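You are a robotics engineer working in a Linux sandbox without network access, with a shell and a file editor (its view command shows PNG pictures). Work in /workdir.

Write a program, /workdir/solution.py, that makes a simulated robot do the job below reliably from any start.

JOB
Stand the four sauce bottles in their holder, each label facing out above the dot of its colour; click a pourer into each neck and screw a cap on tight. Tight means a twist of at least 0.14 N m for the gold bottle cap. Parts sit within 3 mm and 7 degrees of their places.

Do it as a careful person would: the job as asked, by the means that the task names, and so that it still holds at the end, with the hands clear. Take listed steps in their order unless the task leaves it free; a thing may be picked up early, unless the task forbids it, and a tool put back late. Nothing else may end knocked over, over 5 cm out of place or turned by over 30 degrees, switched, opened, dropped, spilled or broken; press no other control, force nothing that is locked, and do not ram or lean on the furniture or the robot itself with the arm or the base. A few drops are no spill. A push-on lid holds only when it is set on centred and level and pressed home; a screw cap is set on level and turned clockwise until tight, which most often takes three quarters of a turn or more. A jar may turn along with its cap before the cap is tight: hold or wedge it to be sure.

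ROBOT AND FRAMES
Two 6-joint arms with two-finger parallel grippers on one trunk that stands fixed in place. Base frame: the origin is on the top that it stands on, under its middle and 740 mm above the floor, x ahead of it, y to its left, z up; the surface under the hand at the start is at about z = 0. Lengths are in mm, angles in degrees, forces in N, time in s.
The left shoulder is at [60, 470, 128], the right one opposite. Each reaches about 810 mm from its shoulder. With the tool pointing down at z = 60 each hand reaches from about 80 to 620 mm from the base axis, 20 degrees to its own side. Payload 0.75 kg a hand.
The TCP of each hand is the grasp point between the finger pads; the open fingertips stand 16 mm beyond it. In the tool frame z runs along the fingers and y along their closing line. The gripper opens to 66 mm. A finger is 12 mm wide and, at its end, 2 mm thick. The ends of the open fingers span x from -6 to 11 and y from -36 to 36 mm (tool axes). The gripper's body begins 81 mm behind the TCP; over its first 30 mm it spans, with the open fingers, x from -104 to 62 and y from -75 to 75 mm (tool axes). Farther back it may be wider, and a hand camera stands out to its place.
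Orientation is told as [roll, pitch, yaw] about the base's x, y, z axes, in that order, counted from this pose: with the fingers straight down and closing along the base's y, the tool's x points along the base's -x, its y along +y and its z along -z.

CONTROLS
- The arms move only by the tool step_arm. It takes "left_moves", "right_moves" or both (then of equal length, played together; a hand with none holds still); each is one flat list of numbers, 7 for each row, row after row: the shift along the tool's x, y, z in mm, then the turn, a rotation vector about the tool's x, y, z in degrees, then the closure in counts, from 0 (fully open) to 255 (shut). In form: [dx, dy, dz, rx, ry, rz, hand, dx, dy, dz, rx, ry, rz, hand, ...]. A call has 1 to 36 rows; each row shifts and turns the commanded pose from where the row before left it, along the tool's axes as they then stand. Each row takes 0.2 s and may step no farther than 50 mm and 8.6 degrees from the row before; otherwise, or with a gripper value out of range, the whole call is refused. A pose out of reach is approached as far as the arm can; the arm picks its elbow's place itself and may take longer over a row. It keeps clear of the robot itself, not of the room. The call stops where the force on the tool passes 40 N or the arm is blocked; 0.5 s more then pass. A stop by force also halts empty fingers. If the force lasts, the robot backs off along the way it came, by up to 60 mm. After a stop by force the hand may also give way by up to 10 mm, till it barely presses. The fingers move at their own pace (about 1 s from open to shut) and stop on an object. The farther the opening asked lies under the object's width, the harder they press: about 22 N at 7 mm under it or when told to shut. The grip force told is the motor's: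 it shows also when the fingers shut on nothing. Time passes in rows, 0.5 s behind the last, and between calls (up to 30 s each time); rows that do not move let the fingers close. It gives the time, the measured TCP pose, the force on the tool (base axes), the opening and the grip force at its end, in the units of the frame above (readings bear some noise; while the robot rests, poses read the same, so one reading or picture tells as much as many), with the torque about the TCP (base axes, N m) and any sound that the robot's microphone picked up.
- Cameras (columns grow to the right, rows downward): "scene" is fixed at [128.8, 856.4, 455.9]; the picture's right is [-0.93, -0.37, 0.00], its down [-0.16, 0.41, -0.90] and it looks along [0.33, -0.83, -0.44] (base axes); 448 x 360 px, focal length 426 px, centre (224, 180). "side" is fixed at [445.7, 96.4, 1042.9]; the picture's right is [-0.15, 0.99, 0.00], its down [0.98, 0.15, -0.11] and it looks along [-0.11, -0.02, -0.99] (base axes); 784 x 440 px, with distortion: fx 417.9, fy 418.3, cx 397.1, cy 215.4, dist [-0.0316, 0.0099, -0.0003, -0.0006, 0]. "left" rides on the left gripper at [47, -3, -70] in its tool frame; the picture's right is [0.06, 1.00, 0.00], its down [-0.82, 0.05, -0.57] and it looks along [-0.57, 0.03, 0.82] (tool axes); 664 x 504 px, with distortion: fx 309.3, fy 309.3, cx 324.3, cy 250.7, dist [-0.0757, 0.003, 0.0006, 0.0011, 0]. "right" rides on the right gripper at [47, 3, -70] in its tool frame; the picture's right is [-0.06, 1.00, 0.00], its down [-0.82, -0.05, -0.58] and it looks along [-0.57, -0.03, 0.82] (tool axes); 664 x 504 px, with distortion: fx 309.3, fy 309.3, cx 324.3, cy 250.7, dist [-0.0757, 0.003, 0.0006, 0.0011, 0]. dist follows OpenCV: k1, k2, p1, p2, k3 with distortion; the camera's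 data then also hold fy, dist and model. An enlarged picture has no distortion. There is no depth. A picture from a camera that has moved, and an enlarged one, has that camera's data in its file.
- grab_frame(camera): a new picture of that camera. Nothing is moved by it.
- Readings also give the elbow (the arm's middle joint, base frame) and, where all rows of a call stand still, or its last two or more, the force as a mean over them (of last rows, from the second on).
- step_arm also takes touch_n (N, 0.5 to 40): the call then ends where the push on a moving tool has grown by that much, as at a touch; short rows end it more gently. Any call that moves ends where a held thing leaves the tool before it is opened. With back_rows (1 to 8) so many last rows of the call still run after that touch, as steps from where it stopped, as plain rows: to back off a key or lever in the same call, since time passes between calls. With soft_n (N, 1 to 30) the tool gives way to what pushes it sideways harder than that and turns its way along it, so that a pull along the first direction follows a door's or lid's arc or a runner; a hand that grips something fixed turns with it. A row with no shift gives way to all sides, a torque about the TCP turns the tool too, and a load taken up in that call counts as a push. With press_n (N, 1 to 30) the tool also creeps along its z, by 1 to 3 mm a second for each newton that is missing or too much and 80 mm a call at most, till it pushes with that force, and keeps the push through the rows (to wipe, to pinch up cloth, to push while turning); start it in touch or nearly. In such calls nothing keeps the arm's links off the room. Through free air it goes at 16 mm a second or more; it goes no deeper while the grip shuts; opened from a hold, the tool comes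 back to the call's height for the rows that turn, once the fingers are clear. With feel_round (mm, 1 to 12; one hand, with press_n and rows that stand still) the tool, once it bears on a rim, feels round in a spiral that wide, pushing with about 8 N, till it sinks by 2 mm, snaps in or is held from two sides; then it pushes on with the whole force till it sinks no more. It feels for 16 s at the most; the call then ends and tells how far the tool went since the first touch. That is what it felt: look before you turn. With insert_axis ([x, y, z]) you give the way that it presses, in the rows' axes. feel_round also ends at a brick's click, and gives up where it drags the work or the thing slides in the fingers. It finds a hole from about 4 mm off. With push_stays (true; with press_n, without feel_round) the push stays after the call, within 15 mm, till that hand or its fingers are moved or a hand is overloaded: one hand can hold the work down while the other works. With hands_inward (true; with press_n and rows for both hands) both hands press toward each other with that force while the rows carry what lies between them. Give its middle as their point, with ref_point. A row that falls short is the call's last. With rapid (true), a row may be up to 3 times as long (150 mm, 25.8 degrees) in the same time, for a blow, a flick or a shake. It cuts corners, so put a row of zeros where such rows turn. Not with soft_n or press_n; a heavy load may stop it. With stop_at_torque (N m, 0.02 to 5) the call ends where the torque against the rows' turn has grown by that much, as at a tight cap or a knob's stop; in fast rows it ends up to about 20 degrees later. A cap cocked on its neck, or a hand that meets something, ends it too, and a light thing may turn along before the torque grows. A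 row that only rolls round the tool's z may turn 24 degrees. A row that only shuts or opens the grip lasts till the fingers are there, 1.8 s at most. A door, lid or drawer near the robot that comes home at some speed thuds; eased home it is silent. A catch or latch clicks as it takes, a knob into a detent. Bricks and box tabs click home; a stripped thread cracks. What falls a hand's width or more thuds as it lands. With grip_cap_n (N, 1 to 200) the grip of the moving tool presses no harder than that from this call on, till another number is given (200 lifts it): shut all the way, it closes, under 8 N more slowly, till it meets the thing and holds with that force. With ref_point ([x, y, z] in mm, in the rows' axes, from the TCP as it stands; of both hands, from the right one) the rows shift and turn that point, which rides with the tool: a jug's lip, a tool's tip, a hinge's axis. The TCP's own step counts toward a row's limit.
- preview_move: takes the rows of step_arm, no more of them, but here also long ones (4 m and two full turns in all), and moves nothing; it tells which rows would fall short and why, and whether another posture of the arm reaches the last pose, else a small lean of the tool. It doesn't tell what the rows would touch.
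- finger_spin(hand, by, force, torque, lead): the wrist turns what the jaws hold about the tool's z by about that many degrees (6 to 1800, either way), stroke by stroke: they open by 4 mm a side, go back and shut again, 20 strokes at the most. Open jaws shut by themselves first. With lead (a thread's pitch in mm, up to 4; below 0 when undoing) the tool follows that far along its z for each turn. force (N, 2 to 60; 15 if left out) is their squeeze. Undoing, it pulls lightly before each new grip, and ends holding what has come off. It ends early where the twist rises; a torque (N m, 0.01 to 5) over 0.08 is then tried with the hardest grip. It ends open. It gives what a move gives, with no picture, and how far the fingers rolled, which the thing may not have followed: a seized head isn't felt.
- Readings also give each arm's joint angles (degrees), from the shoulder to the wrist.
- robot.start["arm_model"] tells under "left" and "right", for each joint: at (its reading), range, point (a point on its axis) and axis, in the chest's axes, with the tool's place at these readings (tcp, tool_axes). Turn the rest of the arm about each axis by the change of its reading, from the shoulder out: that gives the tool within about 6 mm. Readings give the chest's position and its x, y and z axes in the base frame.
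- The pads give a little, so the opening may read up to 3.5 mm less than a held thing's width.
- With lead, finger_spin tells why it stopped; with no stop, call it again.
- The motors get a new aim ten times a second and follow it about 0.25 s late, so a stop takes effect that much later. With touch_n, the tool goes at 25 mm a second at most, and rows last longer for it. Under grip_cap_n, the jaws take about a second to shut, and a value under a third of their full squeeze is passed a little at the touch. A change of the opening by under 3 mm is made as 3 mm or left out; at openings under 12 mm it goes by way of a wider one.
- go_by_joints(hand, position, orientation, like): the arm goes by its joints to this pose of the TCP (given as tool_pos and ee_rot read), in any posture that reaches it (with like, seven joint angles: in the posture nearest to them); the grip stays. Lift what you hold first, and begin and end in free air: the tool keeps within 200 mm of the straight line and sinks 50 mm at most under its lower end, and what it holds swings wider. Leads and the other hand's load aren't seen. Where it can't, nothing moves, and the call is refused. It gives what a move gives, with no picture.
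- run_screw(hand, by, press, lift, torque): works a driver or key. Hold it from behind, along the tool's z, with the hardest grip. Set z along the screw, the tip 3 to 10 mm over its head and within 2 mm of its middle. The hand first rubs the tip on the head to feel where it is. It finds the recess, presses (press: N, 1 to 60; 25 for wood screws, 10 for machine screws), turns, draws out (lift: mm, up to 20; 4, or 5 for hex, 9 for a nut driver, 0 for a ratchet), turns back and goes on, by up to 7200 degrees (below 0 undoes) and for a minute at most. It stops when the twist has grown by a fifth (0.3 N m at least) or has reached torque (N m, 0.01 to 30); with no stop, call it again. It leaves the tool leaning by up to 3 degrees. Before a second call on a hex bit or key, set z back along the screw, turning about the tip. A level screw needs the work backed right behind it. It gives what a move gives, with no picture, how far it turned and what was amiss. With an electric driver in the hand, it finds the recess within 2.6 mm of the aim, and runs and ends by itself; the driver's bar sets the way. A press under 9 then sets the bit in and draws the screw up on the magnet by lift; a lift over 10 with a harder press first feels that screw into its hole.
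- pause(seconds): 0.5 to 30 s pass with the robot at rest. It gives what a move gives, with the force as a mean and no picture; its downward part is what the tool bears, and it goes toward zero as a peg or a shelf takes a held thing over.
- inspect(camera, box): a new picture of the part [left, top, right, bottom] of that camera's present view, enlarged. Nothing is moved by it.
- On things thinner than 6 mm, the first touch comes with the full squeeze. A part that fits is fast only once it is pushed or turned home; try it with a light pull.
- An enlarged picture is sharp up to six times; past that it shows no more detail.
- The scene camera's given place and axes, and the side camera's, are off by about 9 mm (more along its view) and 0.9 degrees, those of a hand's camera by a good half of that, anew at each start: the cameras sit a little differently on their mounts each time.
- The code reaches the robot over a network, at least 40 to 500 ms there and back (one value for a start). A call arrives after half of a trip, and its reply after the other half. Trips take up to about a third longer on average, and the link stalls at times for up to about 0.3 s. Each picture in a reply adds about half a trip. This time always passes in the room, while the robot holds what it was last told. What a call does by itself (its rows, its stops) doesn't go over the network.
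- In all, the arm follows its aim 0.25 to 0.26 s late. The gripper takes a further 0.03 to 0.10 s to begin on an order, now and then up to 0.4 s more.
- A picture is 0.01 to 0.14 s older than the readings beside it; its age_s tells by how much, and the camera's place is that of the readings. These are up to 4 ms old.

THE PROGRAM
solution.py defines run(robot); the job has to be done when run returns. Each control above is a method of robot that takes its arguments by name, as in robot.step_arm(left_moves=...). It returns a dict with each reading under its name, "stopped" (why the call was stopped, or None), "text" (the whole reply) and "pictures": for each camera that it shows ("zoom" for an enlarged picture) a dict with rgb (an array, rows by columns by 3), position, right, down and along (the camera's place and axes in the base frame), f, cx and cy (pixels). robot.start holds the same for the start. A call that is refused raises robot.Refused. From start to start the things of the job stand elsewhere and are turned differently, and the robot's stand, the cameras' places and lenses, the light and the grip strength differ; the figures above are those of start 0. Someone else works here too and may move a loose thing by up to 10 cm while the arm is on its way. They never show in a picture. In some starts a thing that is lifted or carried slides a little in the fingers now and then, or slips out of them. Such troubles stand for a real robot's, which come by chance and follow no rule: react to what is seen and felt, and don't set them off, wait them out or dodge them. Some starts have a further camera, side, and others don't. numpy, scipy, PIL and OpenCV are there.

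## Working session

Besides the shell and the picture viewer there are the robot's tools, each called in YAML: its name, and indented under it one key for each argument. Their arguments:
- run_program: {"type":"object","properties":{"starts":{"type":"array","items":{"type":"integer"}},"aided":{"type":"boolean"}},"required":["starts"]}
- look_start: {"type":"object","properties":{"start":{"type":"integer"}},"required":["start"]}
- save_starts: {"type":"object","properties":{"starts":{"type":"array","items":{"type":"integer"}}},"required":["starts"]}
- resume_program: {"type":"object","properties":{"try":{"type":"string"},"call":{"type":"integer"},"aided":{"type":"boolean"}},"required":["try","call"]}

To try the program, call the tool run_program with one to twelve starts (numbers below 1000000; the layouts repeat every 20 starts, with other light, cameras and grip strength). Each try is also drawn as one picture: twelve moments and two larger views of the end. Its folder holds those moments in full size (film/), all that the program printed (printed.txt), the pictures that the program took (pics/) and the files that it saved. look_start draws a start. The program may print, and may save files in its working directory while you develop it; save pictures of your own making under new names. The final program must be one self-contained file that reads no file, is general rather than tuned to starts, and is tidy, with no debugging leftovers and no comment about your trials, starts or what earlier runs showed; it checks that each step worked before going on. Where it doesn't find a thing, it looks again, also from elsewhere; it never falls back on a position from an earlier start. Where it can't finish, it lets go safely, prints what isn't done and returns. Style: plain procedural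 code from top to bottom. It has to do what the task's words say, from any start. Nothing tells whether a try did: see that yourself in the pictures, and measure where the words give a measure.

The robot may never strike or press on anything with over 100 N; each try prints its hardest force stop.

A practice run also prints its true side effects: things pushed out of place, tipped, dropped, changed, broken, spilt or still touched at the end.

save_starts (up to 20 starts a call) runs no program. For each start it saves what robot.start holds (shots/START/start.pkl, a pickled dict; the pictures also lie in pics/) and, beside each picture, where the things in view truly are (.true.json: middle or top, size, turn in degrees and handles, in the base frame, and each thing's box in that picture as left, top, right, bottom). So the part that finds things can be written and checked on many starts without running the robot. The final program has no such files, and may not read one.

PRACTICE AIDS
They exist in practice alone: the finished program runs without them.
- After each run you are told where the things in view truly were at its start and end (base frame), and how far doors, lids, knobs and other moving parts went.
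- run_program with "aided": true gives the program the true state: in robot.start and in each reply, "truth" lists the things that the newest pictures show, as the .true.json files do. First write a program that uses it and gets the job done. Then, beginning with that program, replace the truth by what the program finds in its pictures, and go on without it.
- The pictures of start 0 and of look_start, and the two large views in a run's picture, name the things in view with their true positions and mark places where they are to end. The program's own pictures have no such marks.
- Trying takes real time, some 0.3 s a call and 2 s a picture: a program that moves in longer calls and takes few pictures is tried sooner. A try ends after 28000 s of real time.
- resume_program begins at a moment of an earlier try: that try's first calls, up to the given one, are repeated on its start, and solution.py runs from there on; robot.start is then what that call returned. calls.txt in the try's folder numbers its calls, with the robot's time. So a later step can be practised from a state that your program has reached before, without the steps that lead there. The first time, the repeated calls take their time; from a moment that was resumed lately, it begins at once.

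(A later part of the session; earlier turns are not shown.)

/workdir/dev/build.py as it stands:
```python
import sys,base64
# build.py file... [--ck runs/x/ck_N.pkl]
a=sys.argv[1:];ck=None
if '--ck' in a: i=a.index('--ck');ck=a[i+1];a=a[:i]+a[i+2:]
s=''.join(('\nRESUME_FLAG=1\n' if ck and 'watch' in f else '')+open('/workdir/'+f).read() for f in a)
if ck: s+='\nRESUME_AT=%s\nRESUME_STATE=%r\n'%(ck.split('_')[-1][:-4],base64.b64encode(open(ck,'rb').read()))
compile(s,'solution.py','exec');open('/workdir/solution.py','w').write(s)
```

```bash
cd /workdir && ls -la . src dev runs && wc -l src/*.py dev/*.py solution.py && cat mk.sh
```

```text
.:
total 120
drwxr-xr-x  9 agent agent  4096 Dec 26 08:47 .
drwxr-xr-x 22 root  root   4096 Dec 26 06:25 ..
drwxr-xr-x  2 agent agent  4096 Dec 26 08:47 dev
-rwxr-xr-x  1 agent agent   175 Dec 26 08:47 mk.sh
drwxr-xr-x  2 agent agent  4096 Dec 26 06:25 pics
drwxr-xr-x 28 agent agent  4096 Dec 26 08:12 runs
drwxr-xr-x 22 agent agent  4096 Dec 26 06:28 shots
-rw-r--r--  1 agent agent 80241 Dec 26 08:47 solution.py
drwxr-xr-x  2 agent agent  4096 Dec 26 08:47 src
drwxr-xr-x  3 agent agent  4096 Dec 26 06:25 start0
drwxr-xr-x  2 agent agent  4096 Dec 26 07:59 view

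dev:
total 14464
drwxr-xr-x 2 agent agent     4096 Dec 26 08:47 .
drwxr-xr-x 9 agent agent     4096 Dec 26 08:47 ..
-rw-r--r-- 1 agent agent     1746 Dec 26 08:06 aid.py
-rw-r--r-- 1 agent agent      429 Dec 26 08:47 build.py
-rw-r--r-- 1 agent agent     1683 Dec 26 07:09 cal_m9.pkl
-rw-r--r-- 1 agent agent      746 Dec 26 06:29 common.py
-rw-r--r-- 1 agent agent     2956 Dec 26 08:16 data.py
-rw-r--r-- 1 agent agent     1920 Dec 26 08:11 e10.py
-rw-r--r-- 1 agent agent     1366 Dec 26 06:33 e2.py
-rw-r--r-- 1 agent agent     2253 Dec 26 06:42 e3.py
-rw-r--r-- 1 agent agent     1635 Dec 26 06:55 e4.py
-rw-r--r-- 1 agent agent     4557 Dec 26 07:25 e5.py
-rw-r--r-- 1 agent agent     1546 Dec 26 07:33 e6.py
-rw-r--r-- 1 agent agent     1631 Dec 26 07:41 e7.py
-rw-r--r-- 1 agent agent     3447 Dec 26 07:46 e8.py
-rw-r--r-- 1 agent agent     1937 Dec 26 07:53 e9.py
-rw-r--r-- 1 agent agent      736 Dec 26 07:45 f1.py
-rw-r--r-- 1 agent agent     2044 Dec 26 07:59 f2.py
-rw-r--r-- 1 agent agent      794 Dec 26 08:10 f3.py
-rw-r--r-- 1 agent agent 10709587 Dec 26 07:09 fing.pkl
-rw-r--r-- 1 agent agent     4188 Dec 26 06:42 kin.py
-rw-r--r-- 1 agent agent     1145 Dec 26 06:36 m1.py
-rw-r--r-- 1 agent agent     1245 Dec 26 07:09 m10.py
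-rw-r--r-- 1 agent agent     1894 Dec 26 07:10 m11.py
-rw-r--r-- 1 agent agent     1071 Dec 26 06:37 m2.py
-rw-r--r-- 1 agent agent     1193 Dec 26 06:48 m3.py
-rw-r--r-- 1 agent agent     2173 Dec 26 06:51 m4.py
-rw-r--r-- 1 agent agent     1117 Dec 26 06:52 m5.py
-rw-r--r-- 1 agent agent     1717 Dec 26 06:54 m6.py
-rw-r--r-- 1 agent agent      889 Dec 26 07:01 m7.py
-rw-r--r-- 1 agent agent     1512 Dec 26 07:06 m8.py
-rw-r--r-- 1 agent agent     1626 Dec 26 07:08 m9.py
-rw-r--r-- 1 agent agent     2937 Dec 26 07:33 ops0.py
-rw-r--r-- 1 agent agent     1266 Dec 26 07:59 plot.py
-rw-r--r-- 1 agent agent   979909 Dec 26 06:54 poses_004_start3.pkl
-rw-r--r-- 1 agent agent  1011381 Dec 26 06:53 poses_005_start11.pkl
-rw-r--r-- 1 agent agent   941871 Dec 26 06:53 poses_005_start16.pkl
-rw-r--r-- 1 agent agent   983110 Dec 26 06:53 poses_005_start4.pkl
-rw-r--r-- 1 agent agent     2360 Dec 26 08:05 spy.py
-rw-r--r-- 1 agent agent     1156 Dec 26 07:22 t1.py
-rw-r--r-- 1 agent agent     1957 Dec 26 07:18 t2.py
-rw-r--r-- 1 agent agent      966 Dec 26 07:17 t3.py
-rw-r--r-- 1 agent agent     6340 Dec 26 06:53 vis0.py
-rw-r--r-- 1 agent agent     4957 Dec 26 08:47 watch.py

runs:
total 112
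drwxr-xr-x 28 agent agent 4096 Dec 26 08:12 .
drwxr-xr-x  9 agent agent 4096 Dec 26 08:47 ..
drwxr-xr-x  4 agent agent 4096 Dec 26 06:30 002_start0
drwxr-xr-x  4 agent agent 4096 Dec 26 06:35 003_start5
drwxr-xr-x  4 agent agent 4096 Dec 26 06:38 004_start11
drwxr-xr-x  4 agent agent 4096 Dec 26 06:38 004_start16
drwxr-xr-x  4 agent agent 4096 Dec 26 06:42 004_start3
drwxr-xr-x  4 agent agent 4096 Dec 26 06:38 004_start4
drwxr-xr-x  4 agent agent 4096 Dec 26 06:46 005_start11
drwxr-xr-x  4 agent agent 4096 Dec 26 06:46 005_start16
drwxr-xr-x  4 agent agent 4096 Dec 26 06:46 005_start4
drwxr-xr-x  4 agent agent 4096 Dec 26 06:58 006_start15
drwxr-xr-x  4 agent agent 4096 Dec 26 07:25 007_start13
drwxr-xr-x  4 agent agent 4096 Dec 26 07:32 008_start13
drwxr-xr-x  4 agent agent 4096 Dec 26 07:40 009_start13
drwxr-xr-x  4 agent agent 4096 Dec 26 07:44 010_start13
drwxr-xr-x  4 agent agent 4096 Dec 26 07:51 011_start13
drwxr-xr-x  4 agent agent 4096 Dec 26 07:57 012_start13
drwxr-xr-x  4 agent agent 4096 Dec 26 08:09 013_start0
drwxr-xr-x  4 agent agent 4096 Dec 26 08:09 013_start1
drwxr-xr-x  4 agent agent 4096 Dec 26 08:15 014_start12
drwxr-xr-x  4 agent agent 4096 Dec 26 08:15 014_start15
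drwxr-xr-x  4 agent agent 4096 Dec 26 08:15 014_start16
drwxr-xr-x  4 agent agent 4096 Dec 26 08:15 014_start17
drwxr-xr-x  4 agent agent 4096 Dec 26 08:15 014_start2
drwxr-xr-x  4 agent agent 4096 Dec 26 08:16 014_start5
drwxr-xr-x  4 agent agent 4096 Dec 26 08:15 014_start7
drwxr-xr-x  4 agent agent 4096 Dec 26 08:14 014_start9

src:
total 100
drwxr-xr-x 2 agent agent  4096 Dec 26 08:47 .
drwxr-xr-x 9 agent agent  4096 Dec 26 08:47 ..
-rw-r--r-- 1 agent agent  4652 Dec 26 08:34 a_base.py
-rw-r--r-- 1 agent agent 12680 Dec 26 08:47 b_pic.py
-rw-r--r-- 1 agent agent 16520 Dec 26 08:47 c_move.py
-rw-r--r-- 1 agent agent  4372 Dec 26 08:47 d1_fit.py
-rw-r--r-- 1 agent agent  7794 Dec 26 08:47 d2_see.py
-rw-r--r-- 1 agent agent  9222 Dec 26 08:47 e_plan.py
-rw-r--r-- 1 agent agent 17684 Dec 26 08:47 f_job.py
   141 src/a_base.py
   287 src/b_pic.py
   359 src/c_move.py
    97 src/d1_fit.py
   158 src/d2_see.py
   173 src/e_plan.py
   443 src/f_job.py
    31 dev/aid.py
     7 dev/build.py
    18 dev/common.py
    52 dev/data.py
    26 dev/e10.py
    27 dev/e2.py
    45 dev/e3.py
    34 dev/e4.py
    81 dev/e5.py
    26 dev/e6.py
    32 dev/e7.py
    54 dev/e8.py
    38 dev/e9.py
    13 dev/f1.py
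    40 dev/f2.py
    12 dev/f3.py
   100 dev/kin.py
    25 dev/m1.py
    22 dev/m10.py
    31 dev/m11.py
    26 dev/m2.py
    23 dev/m3.py
    41 dev/m4.py
    20 dev/m5.py
    33 dev/m6.py
    18 dev/m7.py
    23 dev/m8.py
    30 dev/m9.py
    58 dev/ops0.py
    18 dev/plot.py
    49 dev/spy.py
    18 dev/t1.py
    29 dev/t2.py
    17 dev/t3.py
   122 dev/vis0.py
    76 dev/watch.py
  1783 solution.py
  4756 total
#!/bin/bash
# mk.sh [plain|--ck file]
cd /workdir
if [ "$1" = plain ]; then python3 dev/build.py src/*.py; else python3 dev/build.py src/*.py dev/spy.py dev/watch.py "$@"; fi
```

```bash
cd /workdir && cat src/a_base.py src/b_pic.py
```

```text
"""Stand four sauce bottles in their holder, click a pourer into each neck and screw a cap on.

Lengths are in mm and angles in radians. A pose is a position and a rotation matrix.
"""
from itertools import permutations, product
from types import SimpleNamespace as Record

import cv2
import numpy as np
from scipy.optimize import least_squares
from scipy.spatial.transform import Rotation

DEG = np.pi / 180
UP = np.array([0., 0., 1.])


class Trouble(Exception):
    """A step did not work out."""


class Lost(Trouble):
    """A thing is no longer where it was last seen."""


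# ---------------------------------------------------------------- geometry

def about_z(angle):
    c, s = np.cos(angle), np.sin(angle)
    return np.array([[c, -s, 0], [s, c, 0], [0, 0, 1]])


def about_y(angle):
    c, s = np.cos(angle), np.sin(angle)
    return np.array([[c, 0, s], [0, 1, 0], [-s, 0, c]])


def turn(vector):
    return cv2.Rodrigues(np.array(vector, float))[0]


def turn_vector(R):
    return Rotation.from_matrix(R).as_rotvec()


def unit(vector):
    return vector / np.maximum(np.linalg.norm(vector, axis=-1, keepdims=True), 1e-9)


def swing(start, end):
    """The smallest rotation that takes one direction into another."""
    axis = np.cross(start, end)
    return turn(unit(axis) * np.arctan2(np.linalg.norm(axis), start @ end))


def wrap(angle, period=2 * np.pi):
    return (angle + period / 2) % period - period / 2


def heading(angle):
    return np.array([np.cos(angle), np.sin(angle), 0.])


def bearing(vector):
    return np.arctan2(vector[1], vector[0])


def apart(a, b):
    """Distance seen from above."""
    return np.hypot(a[0] - b[0], a[1] - b[1])


def downward(yaw, lean=0.):
    """Tool axes: fingers down, camera side toward yaw, leaning about the closing line."""
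    return about_z(yaw) @ about_y(lean) @ np.diag([1., -1., -1.])


# ---------------------------------------------------------------- arm model

UPPER_ARM = np.array([59.55, 0., 300.])
FOREARM = 300.
WRIST_TO_TCP = 199.8
STRAIGHT = np.arctan2(UPPER_ARM[0], UPPER_ARM[2])
JOINT_LOW = np.array([-74.5, -95, 31, -120, 20, -168]) * DEG
JOINT_HIGH = np.array([74.5, 66, 165, 120, 122, 168]) * DEG
READ_AXES = np.diag([-1., 1., -1.])


def forward(arm, q):
    """Tool pose for waist, shoulder, elbow, forearm roll, wrist pitch and wrist roll."""
    upper = about_z(q[0]) @ about_y(q[1])
    fore = upper @ about_y(q[2])
    R = fore @ about_z(q[3]) @ about_y(q[4]) @ about_z(q[5])
    return arm.shoulder + upper @ UPPER_ARM + fore[:, 2] * FOREARM + R[:, 2] * WRIST_TO_TCP, R


def inverse(arm, p, R):
    """Joint angles for a tool pose; the elbow is straight where the pose is too far."""
    wrist = p - R[:, 2] * WRIST_TO_TCP - arm.shoulder
    upper = np.linalg.norm(UPPER_ARM)
    bend = np.arccos(np.clip((wrist @ wrist - upper ** 2 - FOREARM ** 2) / (2 * upper * FOREARM), -1, 1))
    lift = (np.arctan2(np.hypot(wrist[0], wrist[1]), wrist[2]) - STRAIGHT
            - np.arctan2(FOREARM * np.sin(bend), upper + FOREARM * np.cos(bend)))
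    rest = (about_z(bearing(wrist)) @ about_y(lift + bend + STRAIGHT)).T @ R
    return np.array([bearing(wrist), lift, bend + STRAIGHT, np.arctan2(rest[1, 2], rest[0, 2]),
                     np.arccos(np.clip(rest[2, 2], -1, 1)), np.arctan2(rest[2, 1], -rest[2, 0])])


def tool_pose(arm, q=None):
    """The true pose of the tool, now or at the readings q."""
    p, R = forward(arm, (arm.q if q is None else q) + arm.joint_errors)
    return p + arm.foot_error, R


def joints_for(arm, p, R):
    """The readings at which the tool truly has this pose, or None if it is out of reach."""
    q = inverse(arm, p - arm.foot_error, R) - arm.joint_errors
    return q if (q > JOINT_LOW).all() and (q < JOINT_HIGH).all() else None


def read_pose(reply, name):
    R = Rotation.from_euler('xyz', reply[name + '_ee_rot'], degrees=True).as_matrix() @ READ_AXES
    return np.array(reply[name + '_tool_pos'], float), R


def make_arm(robot, name, side):
    arm = Record(robot=robot, name=name, shoulder=np.array([60., 470. * side, 128.]), side=side,
                 joint_errors=np.zeros(6), foot_error=np.zeros(3), command=None, extra_lag=np.zeros((2, 6)),
                 opening=66., load=None, table=None)
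    take_readings(arm, robot.start)
    p, R = read_pose(robot.start, name)
    picture = robot.start['pictures'][name]
    arm.given_mount = R.T @ (picture['position'] - p), R.T @ camera_axes(picture)
    arm.mount = arm.given_mount
    return arm


def take_readings(arm, reply):
    arm.q = inverse(arm, *read_pose(reply, arm.name))
    arm.width = reply[arm.name + '_grip_width']
    return reply


# ---------------------------------------------------------------- pictures

def camera_axes(picture):
    u, _, vt = np.linalg.svd(np.column_stack([picture['right'], picture['down'], picture['along']]))
    return u @ vt


def make_view(arm, picture):
    """A hand camera's picture, with colours relative to the table's."""
    view = Record(arm=arm, q=arm.q.copy(), f=np.array([picture['f'], picture.get('fy', picture['f'])]),
                  centre=np.array([picture['cx'], picture['cy']]) - .5,
                  dist=np.array(picture.get('dist', np.zeros(5)), float))
    rgb = cv2.GaussianBlur(picture['rgb'].astype('f4'), (0, 0), .7) + 8
    red, blue = tints(rgb)
    if arm.table is None:
        green = (red < -.06) & (blue < -.05) & (blue > -.45) & (rgb[..., 1] > 45)
        arm.table = np.array([np.median(red[green]), 0, np.median(blue[green])], 'f4')
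    table = np.hypot(red - arm.table[0], blue - arm.table[2]) < .08
    level = np.median(rgb[..., 1][table]) if table.mean() > .02 else np.median(rgb[..., 1])
    view.rgb = rgb / (level * np.exp(arm.table))
    place_view(view)
    return view


def place_view(view):
    p, R = tool_pose(view.arm, view.q)
    view.p, view.R = p + R @ view.arm.mount[0], R @ view.arm.mount[1]


def tints(rgb):
    return np.log(rgb[..., 0] / rgb[..., 1]), np.log(rgb[..., 2] / rgb[..., 1])


def to_pixels(view, local):
    """Pixels of points that are given in the camera's axes."""
    depth = np.maximum(local[..., 2], 1e-3)
    x, y = local[..., 0] / depth, local[..., 1] / depth
    r2 = np.minimum(x * x + y * y, 4)
    k1, k2, p1, p2, k3 = view.dist
    radial = 1 + r2 * (k1 + r2 * (k2 + r2 * k3))
    bent = [x * radial + 2 * p1 * x * y + p2 * (r2 + 2 * x * x), y * radial + p1 * (r2 + 2 * y * y) + 2 * p2 * x * y]
    return np.stack(bent, -1) * view.f + view.centre


def project(view, points):
    return to_pixels(view, (points - view.p) @ view.R)


def sample(image, pixels):
    """The image at a two-dimensional array of pixels; NaN outside."""
    return cv2.remap(image, np.clip(pixels, -9, 9999).astype('f4'), None, cv2.INTER_LINEAR,
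                     borderMode=cv2.BORDER_CONSTANT, borderValue=(np.nan,) * 3)


def is_table(rgb):
    return (np.hypot(*tints(rgb)) < .13) & (rgb[..., 1] > .4) & (rgb[..., 1] < 1.5)


def is_wood(rgb):
    red, blue = tints(rgb)
    return (red > .22) & (red < .95) & (blue > -.7) & (blue < 0) & (rgb[..., 1] > .2)


def is_white(rgb):
    red, blue = tints(rgb)
    return (red > .05) & (red < .5) & (blue > .03) & (blue < .5) & (rgb[..., 1] > 1.1)


def is_gold(rgb):
    red, blue = tints(rgb)
    return (red > .05) & (blue < -.3)


def is_anything(rgb):
    return rgb[..., 1] > 0


def is_dark(rgb):
    return rgb[..., 1] < .8


def redder(inner, outer):
    return inner[..., 0] - inner[..., 1] - outer[..., 0] + outer[..., 1]


def brighter(inner, outer):
    return inner[..., 1] - outer[..., 1]


def darker(inner, outer):
    return outer[..., 1] - inner[..., 1]


# ---------------------------------------------------------------- fitting outlines

def line(start, end, count, look):
    """Outline points along a line; seen from the camera, the inside lies on its left."""
    start, end = np.array(start, float), np.array(end, float)
    points = start + np.outer(.06 + .88 * (np.arange(count) + .5) / count, end - start)
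    return points, np.tile(unit(end - start), (count, 1)), look


def edge_frames(view, points, tangents):
    pixels = project(view, points)
    along = unit(project(view, points + tangents) - pixels)
    return pixels, along, np.column_stack([-along[:, 1], along[:, 0]])


def find_edges(view, points, tangents, look, width):
    """Seek an edge within width pixels of each point; gives its pixel (NaN if none) and normal.

    look holds a measure of the contrast across the edge and a test for either side.
    """
    contrast, inside, outside = look
    pixels, along, normal = edge_frames(view, points, tangents)
    steps = np.arange(-width - 2, width + 2.1, .5)
    across = pixels[:, None] + normal[:, None] * steps[:, None]
    profile = sum(sample(view.rgb, across + along[:, None] * k) for k in (-1, 0, 1)) / 3
    fall = contrast(profile[:, 2:-4], profile[:, 4:-2])
    before, here, after = fall[:, :-2], fall[:, 1:-1], fall[:, 2:]
    good = (here >= before) & (here >= after) & (here > .04) & inside(profile[:, :-8]) & outside(profile[:, 8:])
    pick = np.arange(len(points)), np.where(good, here, 0).argmax(1)
    shift = steps[4:-4][pick[1]] + .25 * (before - after)[pick] / ((before - 2 * here + after)[pick] - 1e-9)
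    return pixels + normal * np.where(good[pick], shift, np.nan)[:, None], normal


def fit_outline(view, outline, p, R, spread, widths):
    """Move a model from the pose p, R until its outline lies on the view's edges.

    spread tells how far it may shift and turn along its own axes. Gives None if too little is seen.
    """
    x, prior = np.zeros(6), np.diag(1 / np.maximum(spread, 1e-5) ** 2)
    for width in widths:
        at, axes = p + R @ x[:3], R @ turn(x[3:])
        parts = [part for part in outline(axes.T @ (view.p - at)) if len(part[0])]
        found = [find_edges(view, at + a @ axes.T, t @ axes.T, look, width) for a, t, look in parts]
        points, pixels, normal = (np.vstack(items) for items in (list(zip(*parts))[0], *zip(*found)))
        seen = np.isfinite(pixels[:, 0])
        if seen.sum() < 8:
            return None
        points, pixels, normal = points[seen], pixels[seen], normal[seen]

        def misses(x):
            return ((project(view, p + (x[:3] + points @ turn(x[3:]).T) @ R.T) - pixels) * normal).sum(1)

        for _ in range(4):
            miss = misses(x)
            slope = np.array([misses(x + step) - miss for step in np.eye(6) * 1e-4]).T * 1e4
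            weighted = slope.T * 4 / (1 + (6 * miss / width) ** 2)
            x = x - np.linalg.solve(weighted @ slope + prior, weighted @ miss + prior @ x)
    close = abs(misses(x)) < .35 * widths[-1]
    return Record(p=p + R @ x[:3], R=R @ turn(x[3:]), view=view, count=close.sum(), share=close.sum() / len(seen),
                  points=points[close], pixels=pixels[close], normal=normal[close])


HOLDER_HALF = np.array([155., 37.])
HOLDER_TOP = 32.
POCKETS = (-111., -37., 37., 111.)
POCKET_HALF = 22.3
POCKET_FLOOR = 10.


def sides(half_x, half_y, x=0.):
    """The sides of a rectangle, counterclockwise: start, end and outward direction."""
    corners = np.array([[x - half_x, -half_y, 0], [x + half_x, -half_y, 0], [x + half_x, half_y, 0], [x - half_x, half_y, 0]])
    return [(a, b, np.cross(unit(b - a), UP)) for a, b in zip(corners, np.roll(corners, -1, 0))]


def holder_outline(eye):
    rim, crease, parts = (redder, is_wood, is_table), (brighter, is_wood, is_wood), []
    for a, b, out in sides(*HOLDER_HALF):
        count, facing = int(np.linalg.norm(b - a) / 5), (eye - a) @ out / eye[2]
        parts.append(line(a + UP * HOLDER_TOP * (facing < 0), b + UP * HOLDER_TOP * (facing < 0), count, rim))
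        if facing > .15:
            parts.append(line(a + UP * HOLDER_TOP, b + UP * HOLDER_TOP, count, crease))
    for x in POCKETS:
        for a, b, out in sides(POCKET_HALF, POCKET_HALF, x):
            facing = (a - eye) @ out / eye[2]
            if .18 < facing < 1.5:
                parts.append(line(b + UP * 30, a + UP * 30, 8, crease))
                points, tangents, _ = line(a + UP * POCKET_FLOOR, b + UP * POCKET_FLOOR, 8, crease)
                mouth = points + (eye - points) * 22 / eye[2]
                open_to_view = abs((mouth - (a + b) / 2) @ tangents[0]) < POCKET_HALF - 3
                parts.append((points[open_to_view], tangents[open_to_view], crease))
    return parts


def finger_outline(eye):
    """The edges of the open fingertips in the tool's axes."""
    look, parts = (darker, is_dark, is_anything), []
    for s in (-1, 1):
        near, far, outer = np.array([8., 33.2 * s, 16]), np.array([-1.7, 33.2 * s, 16]), np.array([8., 35.1 * s, 16])
        rise_far, rise_outer = np.array([-.29, .06 * s, -1]), np.array([.27, .2 * s, -1])
        for a, b in ((outer + 16 * rise_outer, outer + 3 * rise_outer), (near + [-1.5, 0, 0], far + [1.5, 0, 0]),
                     (far + 4 * rise_far, far + 30 * rise_far)):
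            parts.append(line(*(a, b)[::s], 9, look))
    return parts


# ---------------------------------------------------------------- maps of the table

CELL = 3.
GRID = np.stack([*np.meshgrid(np.arange(-30, 790, CELL), np.arange(-640, 640, CELL), indexing='ij')], -1)
GRID = np.dstack([GRID, np.zeros(GRID.shape[:2])])


def from_above(view, height, grid=GRID):
    """The view laid onto the level plane at this height, one pixel to a cell of the grid."""
    return sample(view.rgb, project(view, grid + UP * height))


def stencil(size, cell, yaw=0.):
    """The coordinates of the cells round a middle one, along turned axes."""
    x, y = (np.indices((2 * size + 1,) * 2) - size) * cell
    return x * np.cos(yaw) + y * np.sin(yaw), y * np.cos(yaw) - x * np.sin(yaw)


def stands_out(plan, inner, outer):
    """For each cell, the plan's mean under one stencil less its mean under the rest of another."""
    kernel = inner / inner.sum() - (outer & ~inner) / max((outer & ~inner).sum(), 1)
    return cv2.filter2D(plan.astype('f4'), -1, kernel.astype('f4'), borderType=cv2.BORDER_CONSTANT)


def spot_holder(view):
    """The holder's pose in one view: a wooden bar with table all round, fitted to its edges."""
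    grid = GRID[::2, ::2]
    plan = from_above(view, HOLDER_TOP - 8, grid)
    wood = is_wood(plan).astype('f4') - is_table(plan)
    best = (0,)
    for yaw in np.arange(0, 180, 5) * DEG:
        x, y = stencil(32, 2 * CELL, yaw)
        score = stands_out(wood, *((abs(x) < HOLDER_HALF[0] + rim) & (abs(y) < HOLDER_HALF[1] + rim) for rim in (0, 24)))
        if score.max() > best[0]:
            best = score.max(), grid.reshape(-1, 3)[score.argmax()], yaw
    if best[0] < .8:
        return None
    fit = fit_outline(view, holder_outline, best[1], about_z(best[2]), [30, 30, 20, .1, .1, .1], (12, 8, 6, 4, 3, 2, 2))
    return fit if fit and fit.count > 90 and fit.share > .35 else None


# ---------------------------------------------------------------- calibration

def spot_fingers(arm, views):
    """The fingertips' edges in a blend of views, where they alone stay dark."""
    blend = Record(**vars(views[0]))
    blend.rgb = np.minimum(np.percentile([view.rgb for view in views], 75, axis=0), 1).astype('f4')
    blend.p, blend.R = arm.given_mount
    points, tangents = (np.vstack(items) for items in list(zip(*finger_outline(None)))[:2])
    inward = unit(np.cross(unit(blend.p - points), tangents))
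    shifts = np.array(list(product(np.arange(-21, 22, 1.5), np.arange(-15, 16, 1.5), np.arange(-18, 19, 3.))))
    inside, outside = (sample(blend.rgb, project(blend, shifts[:, None] + points + inward * s)) for s in (1.2, -1.2))
    shift = shifts[np.nansum((outside - inside)[..., 1], 1).argmax()]
    fit = fit_outline(blend, finger_outline, shift, np.eye(3), [5, 5, 8, .01, .01, .01], (8, 6, 4, 3, 2))
    return fit if fit and fit.share > .6 else None


def adjust_arms(arms, fits, fingers):
    """Find the joint and camera errors that bring all fits of the holder into one pose.

    Gives the holder's place and yaw.
    """
    yaw = bearing(max(fits, key=lambda fit: fit.count).R[:, 0])
    place = np.median([fit.p for fit in fits], 0)
    flips = [about_z(np.pi * (fit.R[:, 0] @ heading(yaw) < 0)) for fit in fits]
    spread = np.r_[np.array([1.5, .6, .6, 4, 3, 4, .5, .5, .5]) * DEG, 7, 7, 7, 4, 4, 3]

    def misses(x):
        for arm, own in zip(arms, x[3:].reshape(2, -1) * spread):
            arm.joint_errors, arm.foot_error = own[:6], own[12:]
            arm.mount = arm.given_mount[0] + own[9:12], turn(own[6:9]) @ arm.given_mount[1]
        at, axes, result = np.r_[place[:2] + x[:2] * 50, 0], about_z(yaw + x[2] * .1), []
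        for fit, flip in zip(fits, flips):
            place_view(fit.view)
            result.append(((project(fit.view, at + fit.points[::3] @ (axes @ flip).T) - fit.pixels[::3]) * fit.normal[::3]).sum(1))
        for arm, fit in zip(arms, fingers):
            if fit:
                fit.view.p, fit.view.R = arm.mount
                result.append(((project(fit.view, fit.points) - fit.pixels) * fit.normal).sum(1))
        return result

    x = np.zeros(3 + 2 * len(spread))
    for loss in ('soft_l1', 'cauchy'):
        x = least_squares(lambda x: np.concatenate(misses(x) + [x * .7]), x, loss=loss, f_scale=1.5, max_nfev=25).x
    misses(x)
    return np.r_[place[:2] + x[:2] * 50, 0], yaw + x[2] * .1
```

```bash
cd /workdir && cat src/c_move.py
```

```text
# ---------------------------------------------------------------- room

# Each kind is a stack of upright boxes: half length, half width, corner radius, top.
SHAPES = {'holder': [(155, 37, 0, 32)], 'bottle': [(21.5, 21.5, 3, 86), (16, 16, 16, 104)],
          'cap': [(16.5, 16.5, 16.5, 32)], 'pourer': [(13, 13, 13, 12), (7, 7, 7, 23)], 'post': [(50, 50, 50, 900)]}
LEAFLET_HALF, LEAFLET_TOP, LEAFLET_LEAN = 210., 265., 160.
HAND_BOXES = [((-22, 25), (-75, 75), (-104, -76)), ((25, 64), (-12, 12), (-94, -66)),
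              ((-122, -20), (-25, 25), (-142, -94)), ((-40, 35), (-28, 28), (-235, -104))]
HAND_BODY = np.array([point for box in HAND_BOXES for point in
                      product(*(np.linspace(low, high, 2 + int((high - low) / 26)) for low, high in box))])
TRAVEL_HEIGHT = 165.


def make_thing(kind, p, yaw=0.):
    return Record(kind=kind, p=np.array(p, float), yaw=yaw, faces=np.zeros(4), tint=None)


def hand_points(opening):
    rise, across, out, side = np.array(list(product((0, 10, 22, 36, 50, 65, 82), (-1, 0, 1), (0, 1), (-1, 1)))).T
    width = opening / 2 + np.where(out, 2 + np.minimum(.39 * rise, 26), .06 * rise)
    return np.vstack([HAND_BODY, np.column_stack([3 + across * np.minimum(5 + .28 * rise, 26), side * width, 16 - rise])])


def gap_to(thing, points):
    """How far each point is from a thing."""
    x, y, z = ((points - thing.p) @ about_z(thing.yaw)).T
    if thing.kind == 'leaflet':
        face = (z * LEAFLET_LEAN - x * LEAFLET_TOP) / np.hypot(LEAFLET_LEAN, LEAFLET_TOP)
        return np.max([abs(y) - LEAFLET_HALF, face, z - LEAFLET_TOP], 0) - 6
    gaps = []
    for half_x, half_y, radius, top in SHAPES[thing.kind]:
        dx, dy = abs(x) - half_x + radius, abs(y) - half_y + radius
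        side = np.hypot(np.maximum(dx, 0), np.maximum(dy, 0)) + np.minimum(np.maximum(dx, dy), 0) - radius
        gaps.append(np.hypot(np.maximum(side, 0), np.maximum(z - top, 0)) + np.minimum(np.maximum(side, z - top), 0))
    return np.min(gaps, 0)


def room_for(points, things):
    return min(gap_to(thing, points).min() for thing in things)


def load_points(arm):
    """Points round the foot of what the hand holds, in the tool's axes."""
    if arm.load is None:
        return np.zeros((0, 3))
    half_x, half_y = SHAPES[arm.load.kind][0][:2]
    return arm.grip.p + np.array(list(product((-half_x, 0, half_x), (-half_y, 0, half_y), (0,)))) @ arm.grip.R.T


def room_along(job, arm, path, opening, spare=()):
    """The least gap between the hand with its load and anything not spared, over a list of readings."""
    shape = np.vstack([hand_points(opening), load_points(arm)])
    points = np.vstack([p + shape @ R.T for p, R in (tool_pose(arm, q) for q in path)])
    others = [thing for thing in job.things if not any(thing is other for other in (arm.load, *spare))]
    return room_for(points, others)


# ---------------------------------------------------------------- moving

# How far each joint's command stays ahead of its reading after a move down or up its range,
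# and how that grows with each metre that the wrist is out from the shoulder.
LAG = np.array([[-.12, -.3, -.75, -.2, -.17, -.2], [.12, .55, .05, .2, .17, .2]]) * DEG
LAG_BY_REACH = np.array([[0, -4.4, 0, 0, 0, 0], [0, -1.7, 0, 0, 0, 0]]) * DEG
LAG_RANGE = np.array([.1, .9, .5, .1, .2, .1]) * DEG
FAST, SLOW = 40., 10.


def closure(opening):
    return float(np.clip(255 * (1 - opening / 66), 0, 255))


def step(arm, rows, **options):
    moves = [float(value) for row in rows for value in (*row, closure(arm.opening))]
    reply = take_readings(arm, arm.robot.step_arm(**{arm.name + '_moves': moves}, **options))
    if reply['stopped'] or 'press_n' in options or any('out of reach' in key for key in reply):
        arm.command = None
    return reply


def set_opening(arm, opening):
    arm.opening = opening
    return step(arm, np.zeros((2, 6)))


def subdivide(path, limit):
    """The same way through joint space in steps of limited size."""
    result = [path[0]]
    for a, b in zip(path, path[1:]):
        result += list(np.linspace(a, b, 2 + int(abs(b - a).max() / limit))[1:])
    return np.array(result)


def rows_through(arm, commands, speed):
    """Rows that lead through these joint commands, starting and ending gently."""
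    commands = subdivide(commands, 2 * DEG)

    def rows_between(angles):
        poses = [forward(arm, q) for q in angles]
        return np.array([[*R.T @ (p2 - p), *turn_vector(R.T @ R2) / DEG] for (p, R), (p2, R2) in zip(poses, poses[1:])])

    fine = rows_between(commands)
    cost = np.maximum(np.linalg.norm(fine[:, :3], axis=1) / speed, np.linalg.norm(fine[:, 3:], axis=1) / min(8, speed / 2))
    cost = np.r_[0, np.cumsum(cost + 1e-6)]
    shares = np.r_[.5, np.ones(int(np.ceil(max(cost[-1] - 1, 0)))), .5]
    marks = np.r_[0, np.cumsum(shares)] * cost[-1] / shares.sum()
    return rows_between(np.column_stack([np.interp(marks, cost, joint) for joint in commands.T]))


def lags(arm, q):
    reach = UPPER_ARM[0] * np.cos(q[1]) + UPPER_ARM[2] * np.sin(q[1]) + FOREARM * np.sin(q[1] + q[2])
    return LAG + LAG_BY_REACH * reach / 1000 + arm.extra_lag


def play(arm, commands, speed):
    """Send a list of joint commands that begins with the present one."""
    rows = np.vstack([rows_through(arm, commands, speed), np.zeros((1 + (speed < FAST), 6))])
    arm.command = None if arm.command is None else commands[-1]
    for first in range(0, len(rows), 36):
        reply = step(arm, rows[first:first + 36])
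        if reply['stopped']:
            raise Trouble(f'the {arm.name} arm was stopped: {reply["stopped"]}')


def present_command(arm):
    return arm.q + lags(arm, arm.q).mean(0) if arm.command is None else arm.command


def follow(arm, path, speed=FAST, free=True):
    """Lead the arm through a list of readings, each joint's command running ahead by its lag.

    A move in free air also tells how large the lags really are.
    """
    commands, last, run = [present_command(arm)], arm.q, np.zeros(6)
    for q in path:
        move = np.where(abs(q - last) > .02 * DEG, q - last, 0)
        commands.append(q + np.where(move == 0, commands[-1] - last, np.choose(move > 0, lags(arm, q))))
        commands[-1][2] = max(commands[-1][2], STRAIGHT + 16.5 * DEG)
        last, run = q, np.where(run * move < 0, 0, run) + move
    play(arm, commands, speed)
    if free and speed < FAST and arm.command is not None and last[2] > 42 * DEG:
        driven = np.array([run < -DEG, run > DEG])
        arm.extra_lag = np.clip(arm.extra_lag + .5 * driven * (last - arm.q), -LAG_RANGE, LAG_RANGE)


def find_command(arm):
    """After a stop or a press the arm's aim is unknown; a move by joints in free air sets it anew."""
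    if arm.command is None:
        command = np.clip(present_command(arm), JOINT_LOW - DEG, JOINT_HIGH + DEG)
        p, R = forward(arm, command)
        angles = Rotation.from_matrix(R @ READ_AXES).as_euler('xyz', degrees=True)
        like = np.insert(command * [-arm.side, 1, 1, -arm.side, 1, -arm.side] / DEG, 2, 0)
        take_readings(arm, arm.robot.go_by_joints(hand=arm.name, position=p.tolist(), orientation=angles.tolist(),
                                                  like=like.tolist()))
        arm.command = command


def joints_leaning(arm, p, R, most):
    """Readings for a pose, leaning the fingers outward by up to most where it is too far."""
    axis = np.cross(unit((p - arm.shoulder) * [1, 1, 0]), UP)
    for lean in np.arange(0, most + 1e-6, DEG):
        q = joints_for(arm, p, turn(axis * lean) @ R)
        if q is not None:
            return q
    return None


def straight(arm, start, end, R, most=0.):
    """Readings along a straight line, or None if part of it is out of reach."""
    path = [joints_leaning(arm, p, R, most) for p in np.linspace(start, end, 2 + int(np.linalg.norm(end - start) / 15))]
    return None if any(q is None for q in path) else path


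def rise(job, arm):
    """Go straight up till the fingers and their load clear everything on the table."""
    p, R = tool_pose(arm)
    lowest = (p + np.vstack([hand_points(66), load_points(arm)]) @ R.T)[:, 2].min()
    if lowest < TRAVEL_HEIGHT - 15:
        axis, path = np.cross(unit((p - arm.shoulder) * [1, 1, 0]), UP), []
        for height in np.linspace(0, TRAVEL_HEIGHT - lowest, 2 + int((TRAVEL_HEIGHT - lowest) / 15))[1:]:
            for lean in np.arange(30) * DEG:
                q = inverse(arm, p + UP * height - arm.foot_error, turn(axis * lean) @ R) - arm.joint_errors
                if q[2] > min(JOINT_LOW[2], arm.q[2]):
                    break
            path.append(q)
        follow(arm, path, FAST / 2)
    find_command(arm)


def travel(job, arm, path):
    """Go high up to the start of a list of readings, past the leaflet if need be, and then along it."""
    rise(job, arm)

    def drawn_in(q):
        return np.r_[q[0], -8 * DEG, 82 * DEG, 0, 100 * DEG, q[5]]

    here, there = arm.q, path[0]
    ways = [[there], [drawn_in((here + there) / 2), there], [drawn_in(here), drawn_in(there), there]]
    rooms = [min(room_along(job, arm, subdivide([here] + way, 4 * DEG), 66), 20) for way in ways]
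    way = ways[int(np.argmax(np.array(rooms) - [0, 2, 4]))]
    follow(arm, list(subdivide([here] + way, 10 * DEG)[1:]) + list(path[1:]))


def park(job, arm):
    goal = joints_for(arm, arm.shoulder + [270, 10 * arm.side, 172], downward(np.pi))
    if abs(goal - arm.q)[:3].max() > 8 * DEG:
        travel(job, arm, [goal])


def move_to(arm, p, R, speed=SLOW, free=True):
    path = straight(arm, tool_pose(arm)[0], p, R, 28 * DEG)
    if path is None:
        raise Trouble(f'a place is out of the {arm.name} arm\'s reach')
    follow(arm, path[1:], speed, free)


def trim(arm, point, target, sideways, upward):
    """Bring a point that rides with the tool to a target, within these tolerances.

    The shoulder sticks too much for small turns, so the lighter joints make them.
    """
    def place(q):
        p, R = tool_pose(arm, q)
        return p + R @ point

    for _ in range(5):
        miss = target - place(arm.q)
        if np.hypot(*miss[:2]) < sideways and abs(miss[2]) < upward or np.linalg.norm(miss) > 14:
            break
        slopes = np.array([place(arm.q + change) - place(arm.q) for change in np.eye(6) * 1e-3]).T * 1e3
        used = [0 if abs(miss @ unit(slopes[:, 0])) > 2.5 else 3, 4] + [2] * int(abs(miss[2]) > upward)
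        turns, command = np.zeros(6), present_command(arm)
        turns[used] = np.linalg.solve(slopes[:len(used), used], miss[:len(used)])
        way = np.sign(turns) * (abs(turns) * np.linalg.norm(slopes, axis=0) > .6 * sideways)
        lead = way * (arm.q + np.choose(way > 0, lags(arm, arm.q)) - command)
        play(arm, [command, command + way * (abs(turns) + np.clip(lead, 0, DEG))], SLOW)
    return target - place(arm.q)


# ---------------------------------------------------------------- looking

ALL_ROUND = np.arange(0, 360, 15) * DEG
CLEAR_RAY = np.array([-np.sin(11 * DEG), 0, np.cos(11 * DEG)])


def snap(arm):
    return make_view(arm, arm.robot.grab_frame(camera=arm.name)['pictures'][arm.name])


def hide_fingers(view, opening=66.):
    """A copy of the view with the fingers blanked out."""
    p, R = tool_pose(view.arm, view.q)
    fingers, rgb = hand_points(opening)[len(HAND_BODY):], view.rgb.copy()
    for side in (-1, 1):
        pixels = project(view, p + fingers[fingers[:, 1] * side > 0] @ R.T)
        corners = np.vstack([pixels + rim for rim in product((-5, 5), repeat=2)]).astype('i4')
        cv2.fillConvexPoly(rgb, cv2.convexHull(corners), (np.nan,) * 3)
    return Record(**{**vars(view), 'rgb': rgb})


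def snap_enlarged(arm, target, radius):
    """An enlarged picture of what lies within radius of a point."""
    given = arm.robot.start['pictures'][arm.name]
    whole = Record(arm=arm, q=arm.q, f=given['f'], centre=np.array([given['cx'], given['cy']]), dist=np.zeros(5))
    place_view(whole)
    size = np.array(given['rgb'].shape[1::-1])
    half = size / size[1] * np.clip(1.2 * radius * whole.f / ((target - whole.p) @ whole.R[:, 2]), 42, size[1] / 2)
    middle = np.clip(project(whole, target), half, size - half)
    reply = arm.robot.inspect(camera=arm.name, box=[int(edge) for edge in np.r_[middle - half, middle + half]])
    return make_view(arm, reply['pictures']['zoom'])


def make_way(job, arm):
    """Park the other arm."""
    park(job, job.arms[arm is job.arms[0]])


def in_sight(job, eye, points, spare):
    """Whether nothing on the table stands between an eye and these points."""
    rays = (points + (eye - points) * np.linspace(0, 1, 50)[:, None, None] ** 2).reshape(-1, 3)
    return room_for(rays, [thing for thing in job.things if thing is not spare]) > 1


def look_sideways(job, target, radius, worth):
    """Take an enlarged picture of a place from the side, from wherever worth(eye) is greatest."""
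    options = []
    for arm, yaw, distance in product(job.arms, ALL_ROUND, (150, 220, 320, 440)):
        eye = np.r_[(target + heading(yaw) * distance)[:2], TRAVEL_HEIGHT + 100]
        q = joints_for(arm, eye - downward(yaw) @ arm.mount[0], downward(yaw))
        if q is not None and apart(eye, arm.shoulder) > 170:
            options.append((worth(eye), abs(q - arm.q)[[0, 1, 5]] @ [.06, .03, .02], arm, q))
    for value, _, arm, q in sorted(options, key=lambda option: option[1] - option[0]):
        if value > 0 and room_along(job, arm, [q], 66) > 25:
            make_way(job, arm)
            arm.opening = 66.
            travel(job, arm, [q])
            return snap_enlarged(arm, target, radius)
    return None


def viewpoint(job, arm, target, eye, yaws):
    """Readings that put the camera at eye with the target clear of the fingers, for the first yaw that works."""
    for yaw in yaws:
        R = swing(downward(yaw) @ CLEAR_RAY, unit(target - eye)) @ downward(yaw)
        q = joints_for(arm, eye - R @ arm.mount[0], R)
        if q is not None and q[4] > 35 * DEG and room_along(job, arm, [q], 66) > 25:
            return q
    return None


def look_down(job, arm, target, distance, yaws, aside=0., slant=0.):
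    """Take a picture of a place from above, or from nearer the shoulder where that is out of reach."""
    toward = unit((arm.shoulder - target) * [1, 1, 0])
    inward = heading(-arm.side * JOINT_HIGH[0] + arm.side * np.pi / 2)
    for slope, shift in sorted(product(np.arange(slant, 1.7, .1), np.arange(0, 1, .2)), key=sum):
        eye = target + distance * unit(UP + toward * slope + np.cross(UP, toward) * aside + inward * shift)
        eye = target + (eye - target) * max(1, (TRAVEL_HEIGHT + 90 - target[2]) / (eye - target)[2])
        q = viewpoint(job, arm, target, eye, yaws)
        if q is not None:
            make_way(job, arm)
            arm.opening = 66.
            travel(job, arm, [q])
            return snap(arm)
    return None


def scan(job, aside=0.):
    """Pictures of the whole table, taken with both hands."""
    places = ((130, 330), (130, 80), (340, 80), (560, 80), (560, 380), (340, 380))
    views = [look_down(job, arm, np.array([x, y * arm.side, 0.]), 400, [np.pi + aside], aside, .35 * (x > 500))
             for arm in job.arms for x, y in places]
    return [view for view in views if view]


def survey(job):
    """Look the table over and calibrate both arms on the holder; gives the pictures."""
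    for arm in job.arms:
        find_command(arm)
    views = scan(job)
    fits = [fit for fit in map(spot_holder, views) if fit]
    if not fits:
        raise Trouble('the holder was not found')
    rough = max(fits, key=lambda fit: fit.count)
    place, across = np.median([fit.p for fit in fits], 0) * [1, 1, 0], bearing(rough.R[:, 1])
    for arm in job.arms[::-1]:
        own = across + np.pi * (heading(across) @ (place - arm.shoulder) > 0)
        for distance, aside, slant, twist in ((270, -.45, 0, 0), (260, 0, .6, 0), (270, .45, 0, 0), (270, 0, 0, np.pi)):
            view = look_down(job, arm, place, distance, own + twist + np.array([0, .4, -.4, .8, -.8]), aside, slant)
            if view:
                views.append(view)
                fits.append(spot_holder(view))
    fits = [fit for fit in fits if fit]
    fingers = [spot_fingers(arm, [view for view in views if view.arm is arm]) for arm in job.arms]
    place, yaw = adjust_arms(job.arms, fits, fingers)
    for view in views:
        place_view(view)
    job.holder = make_thing('holder', place, yaw)
    job.things.append(job.holder)
    return views
```

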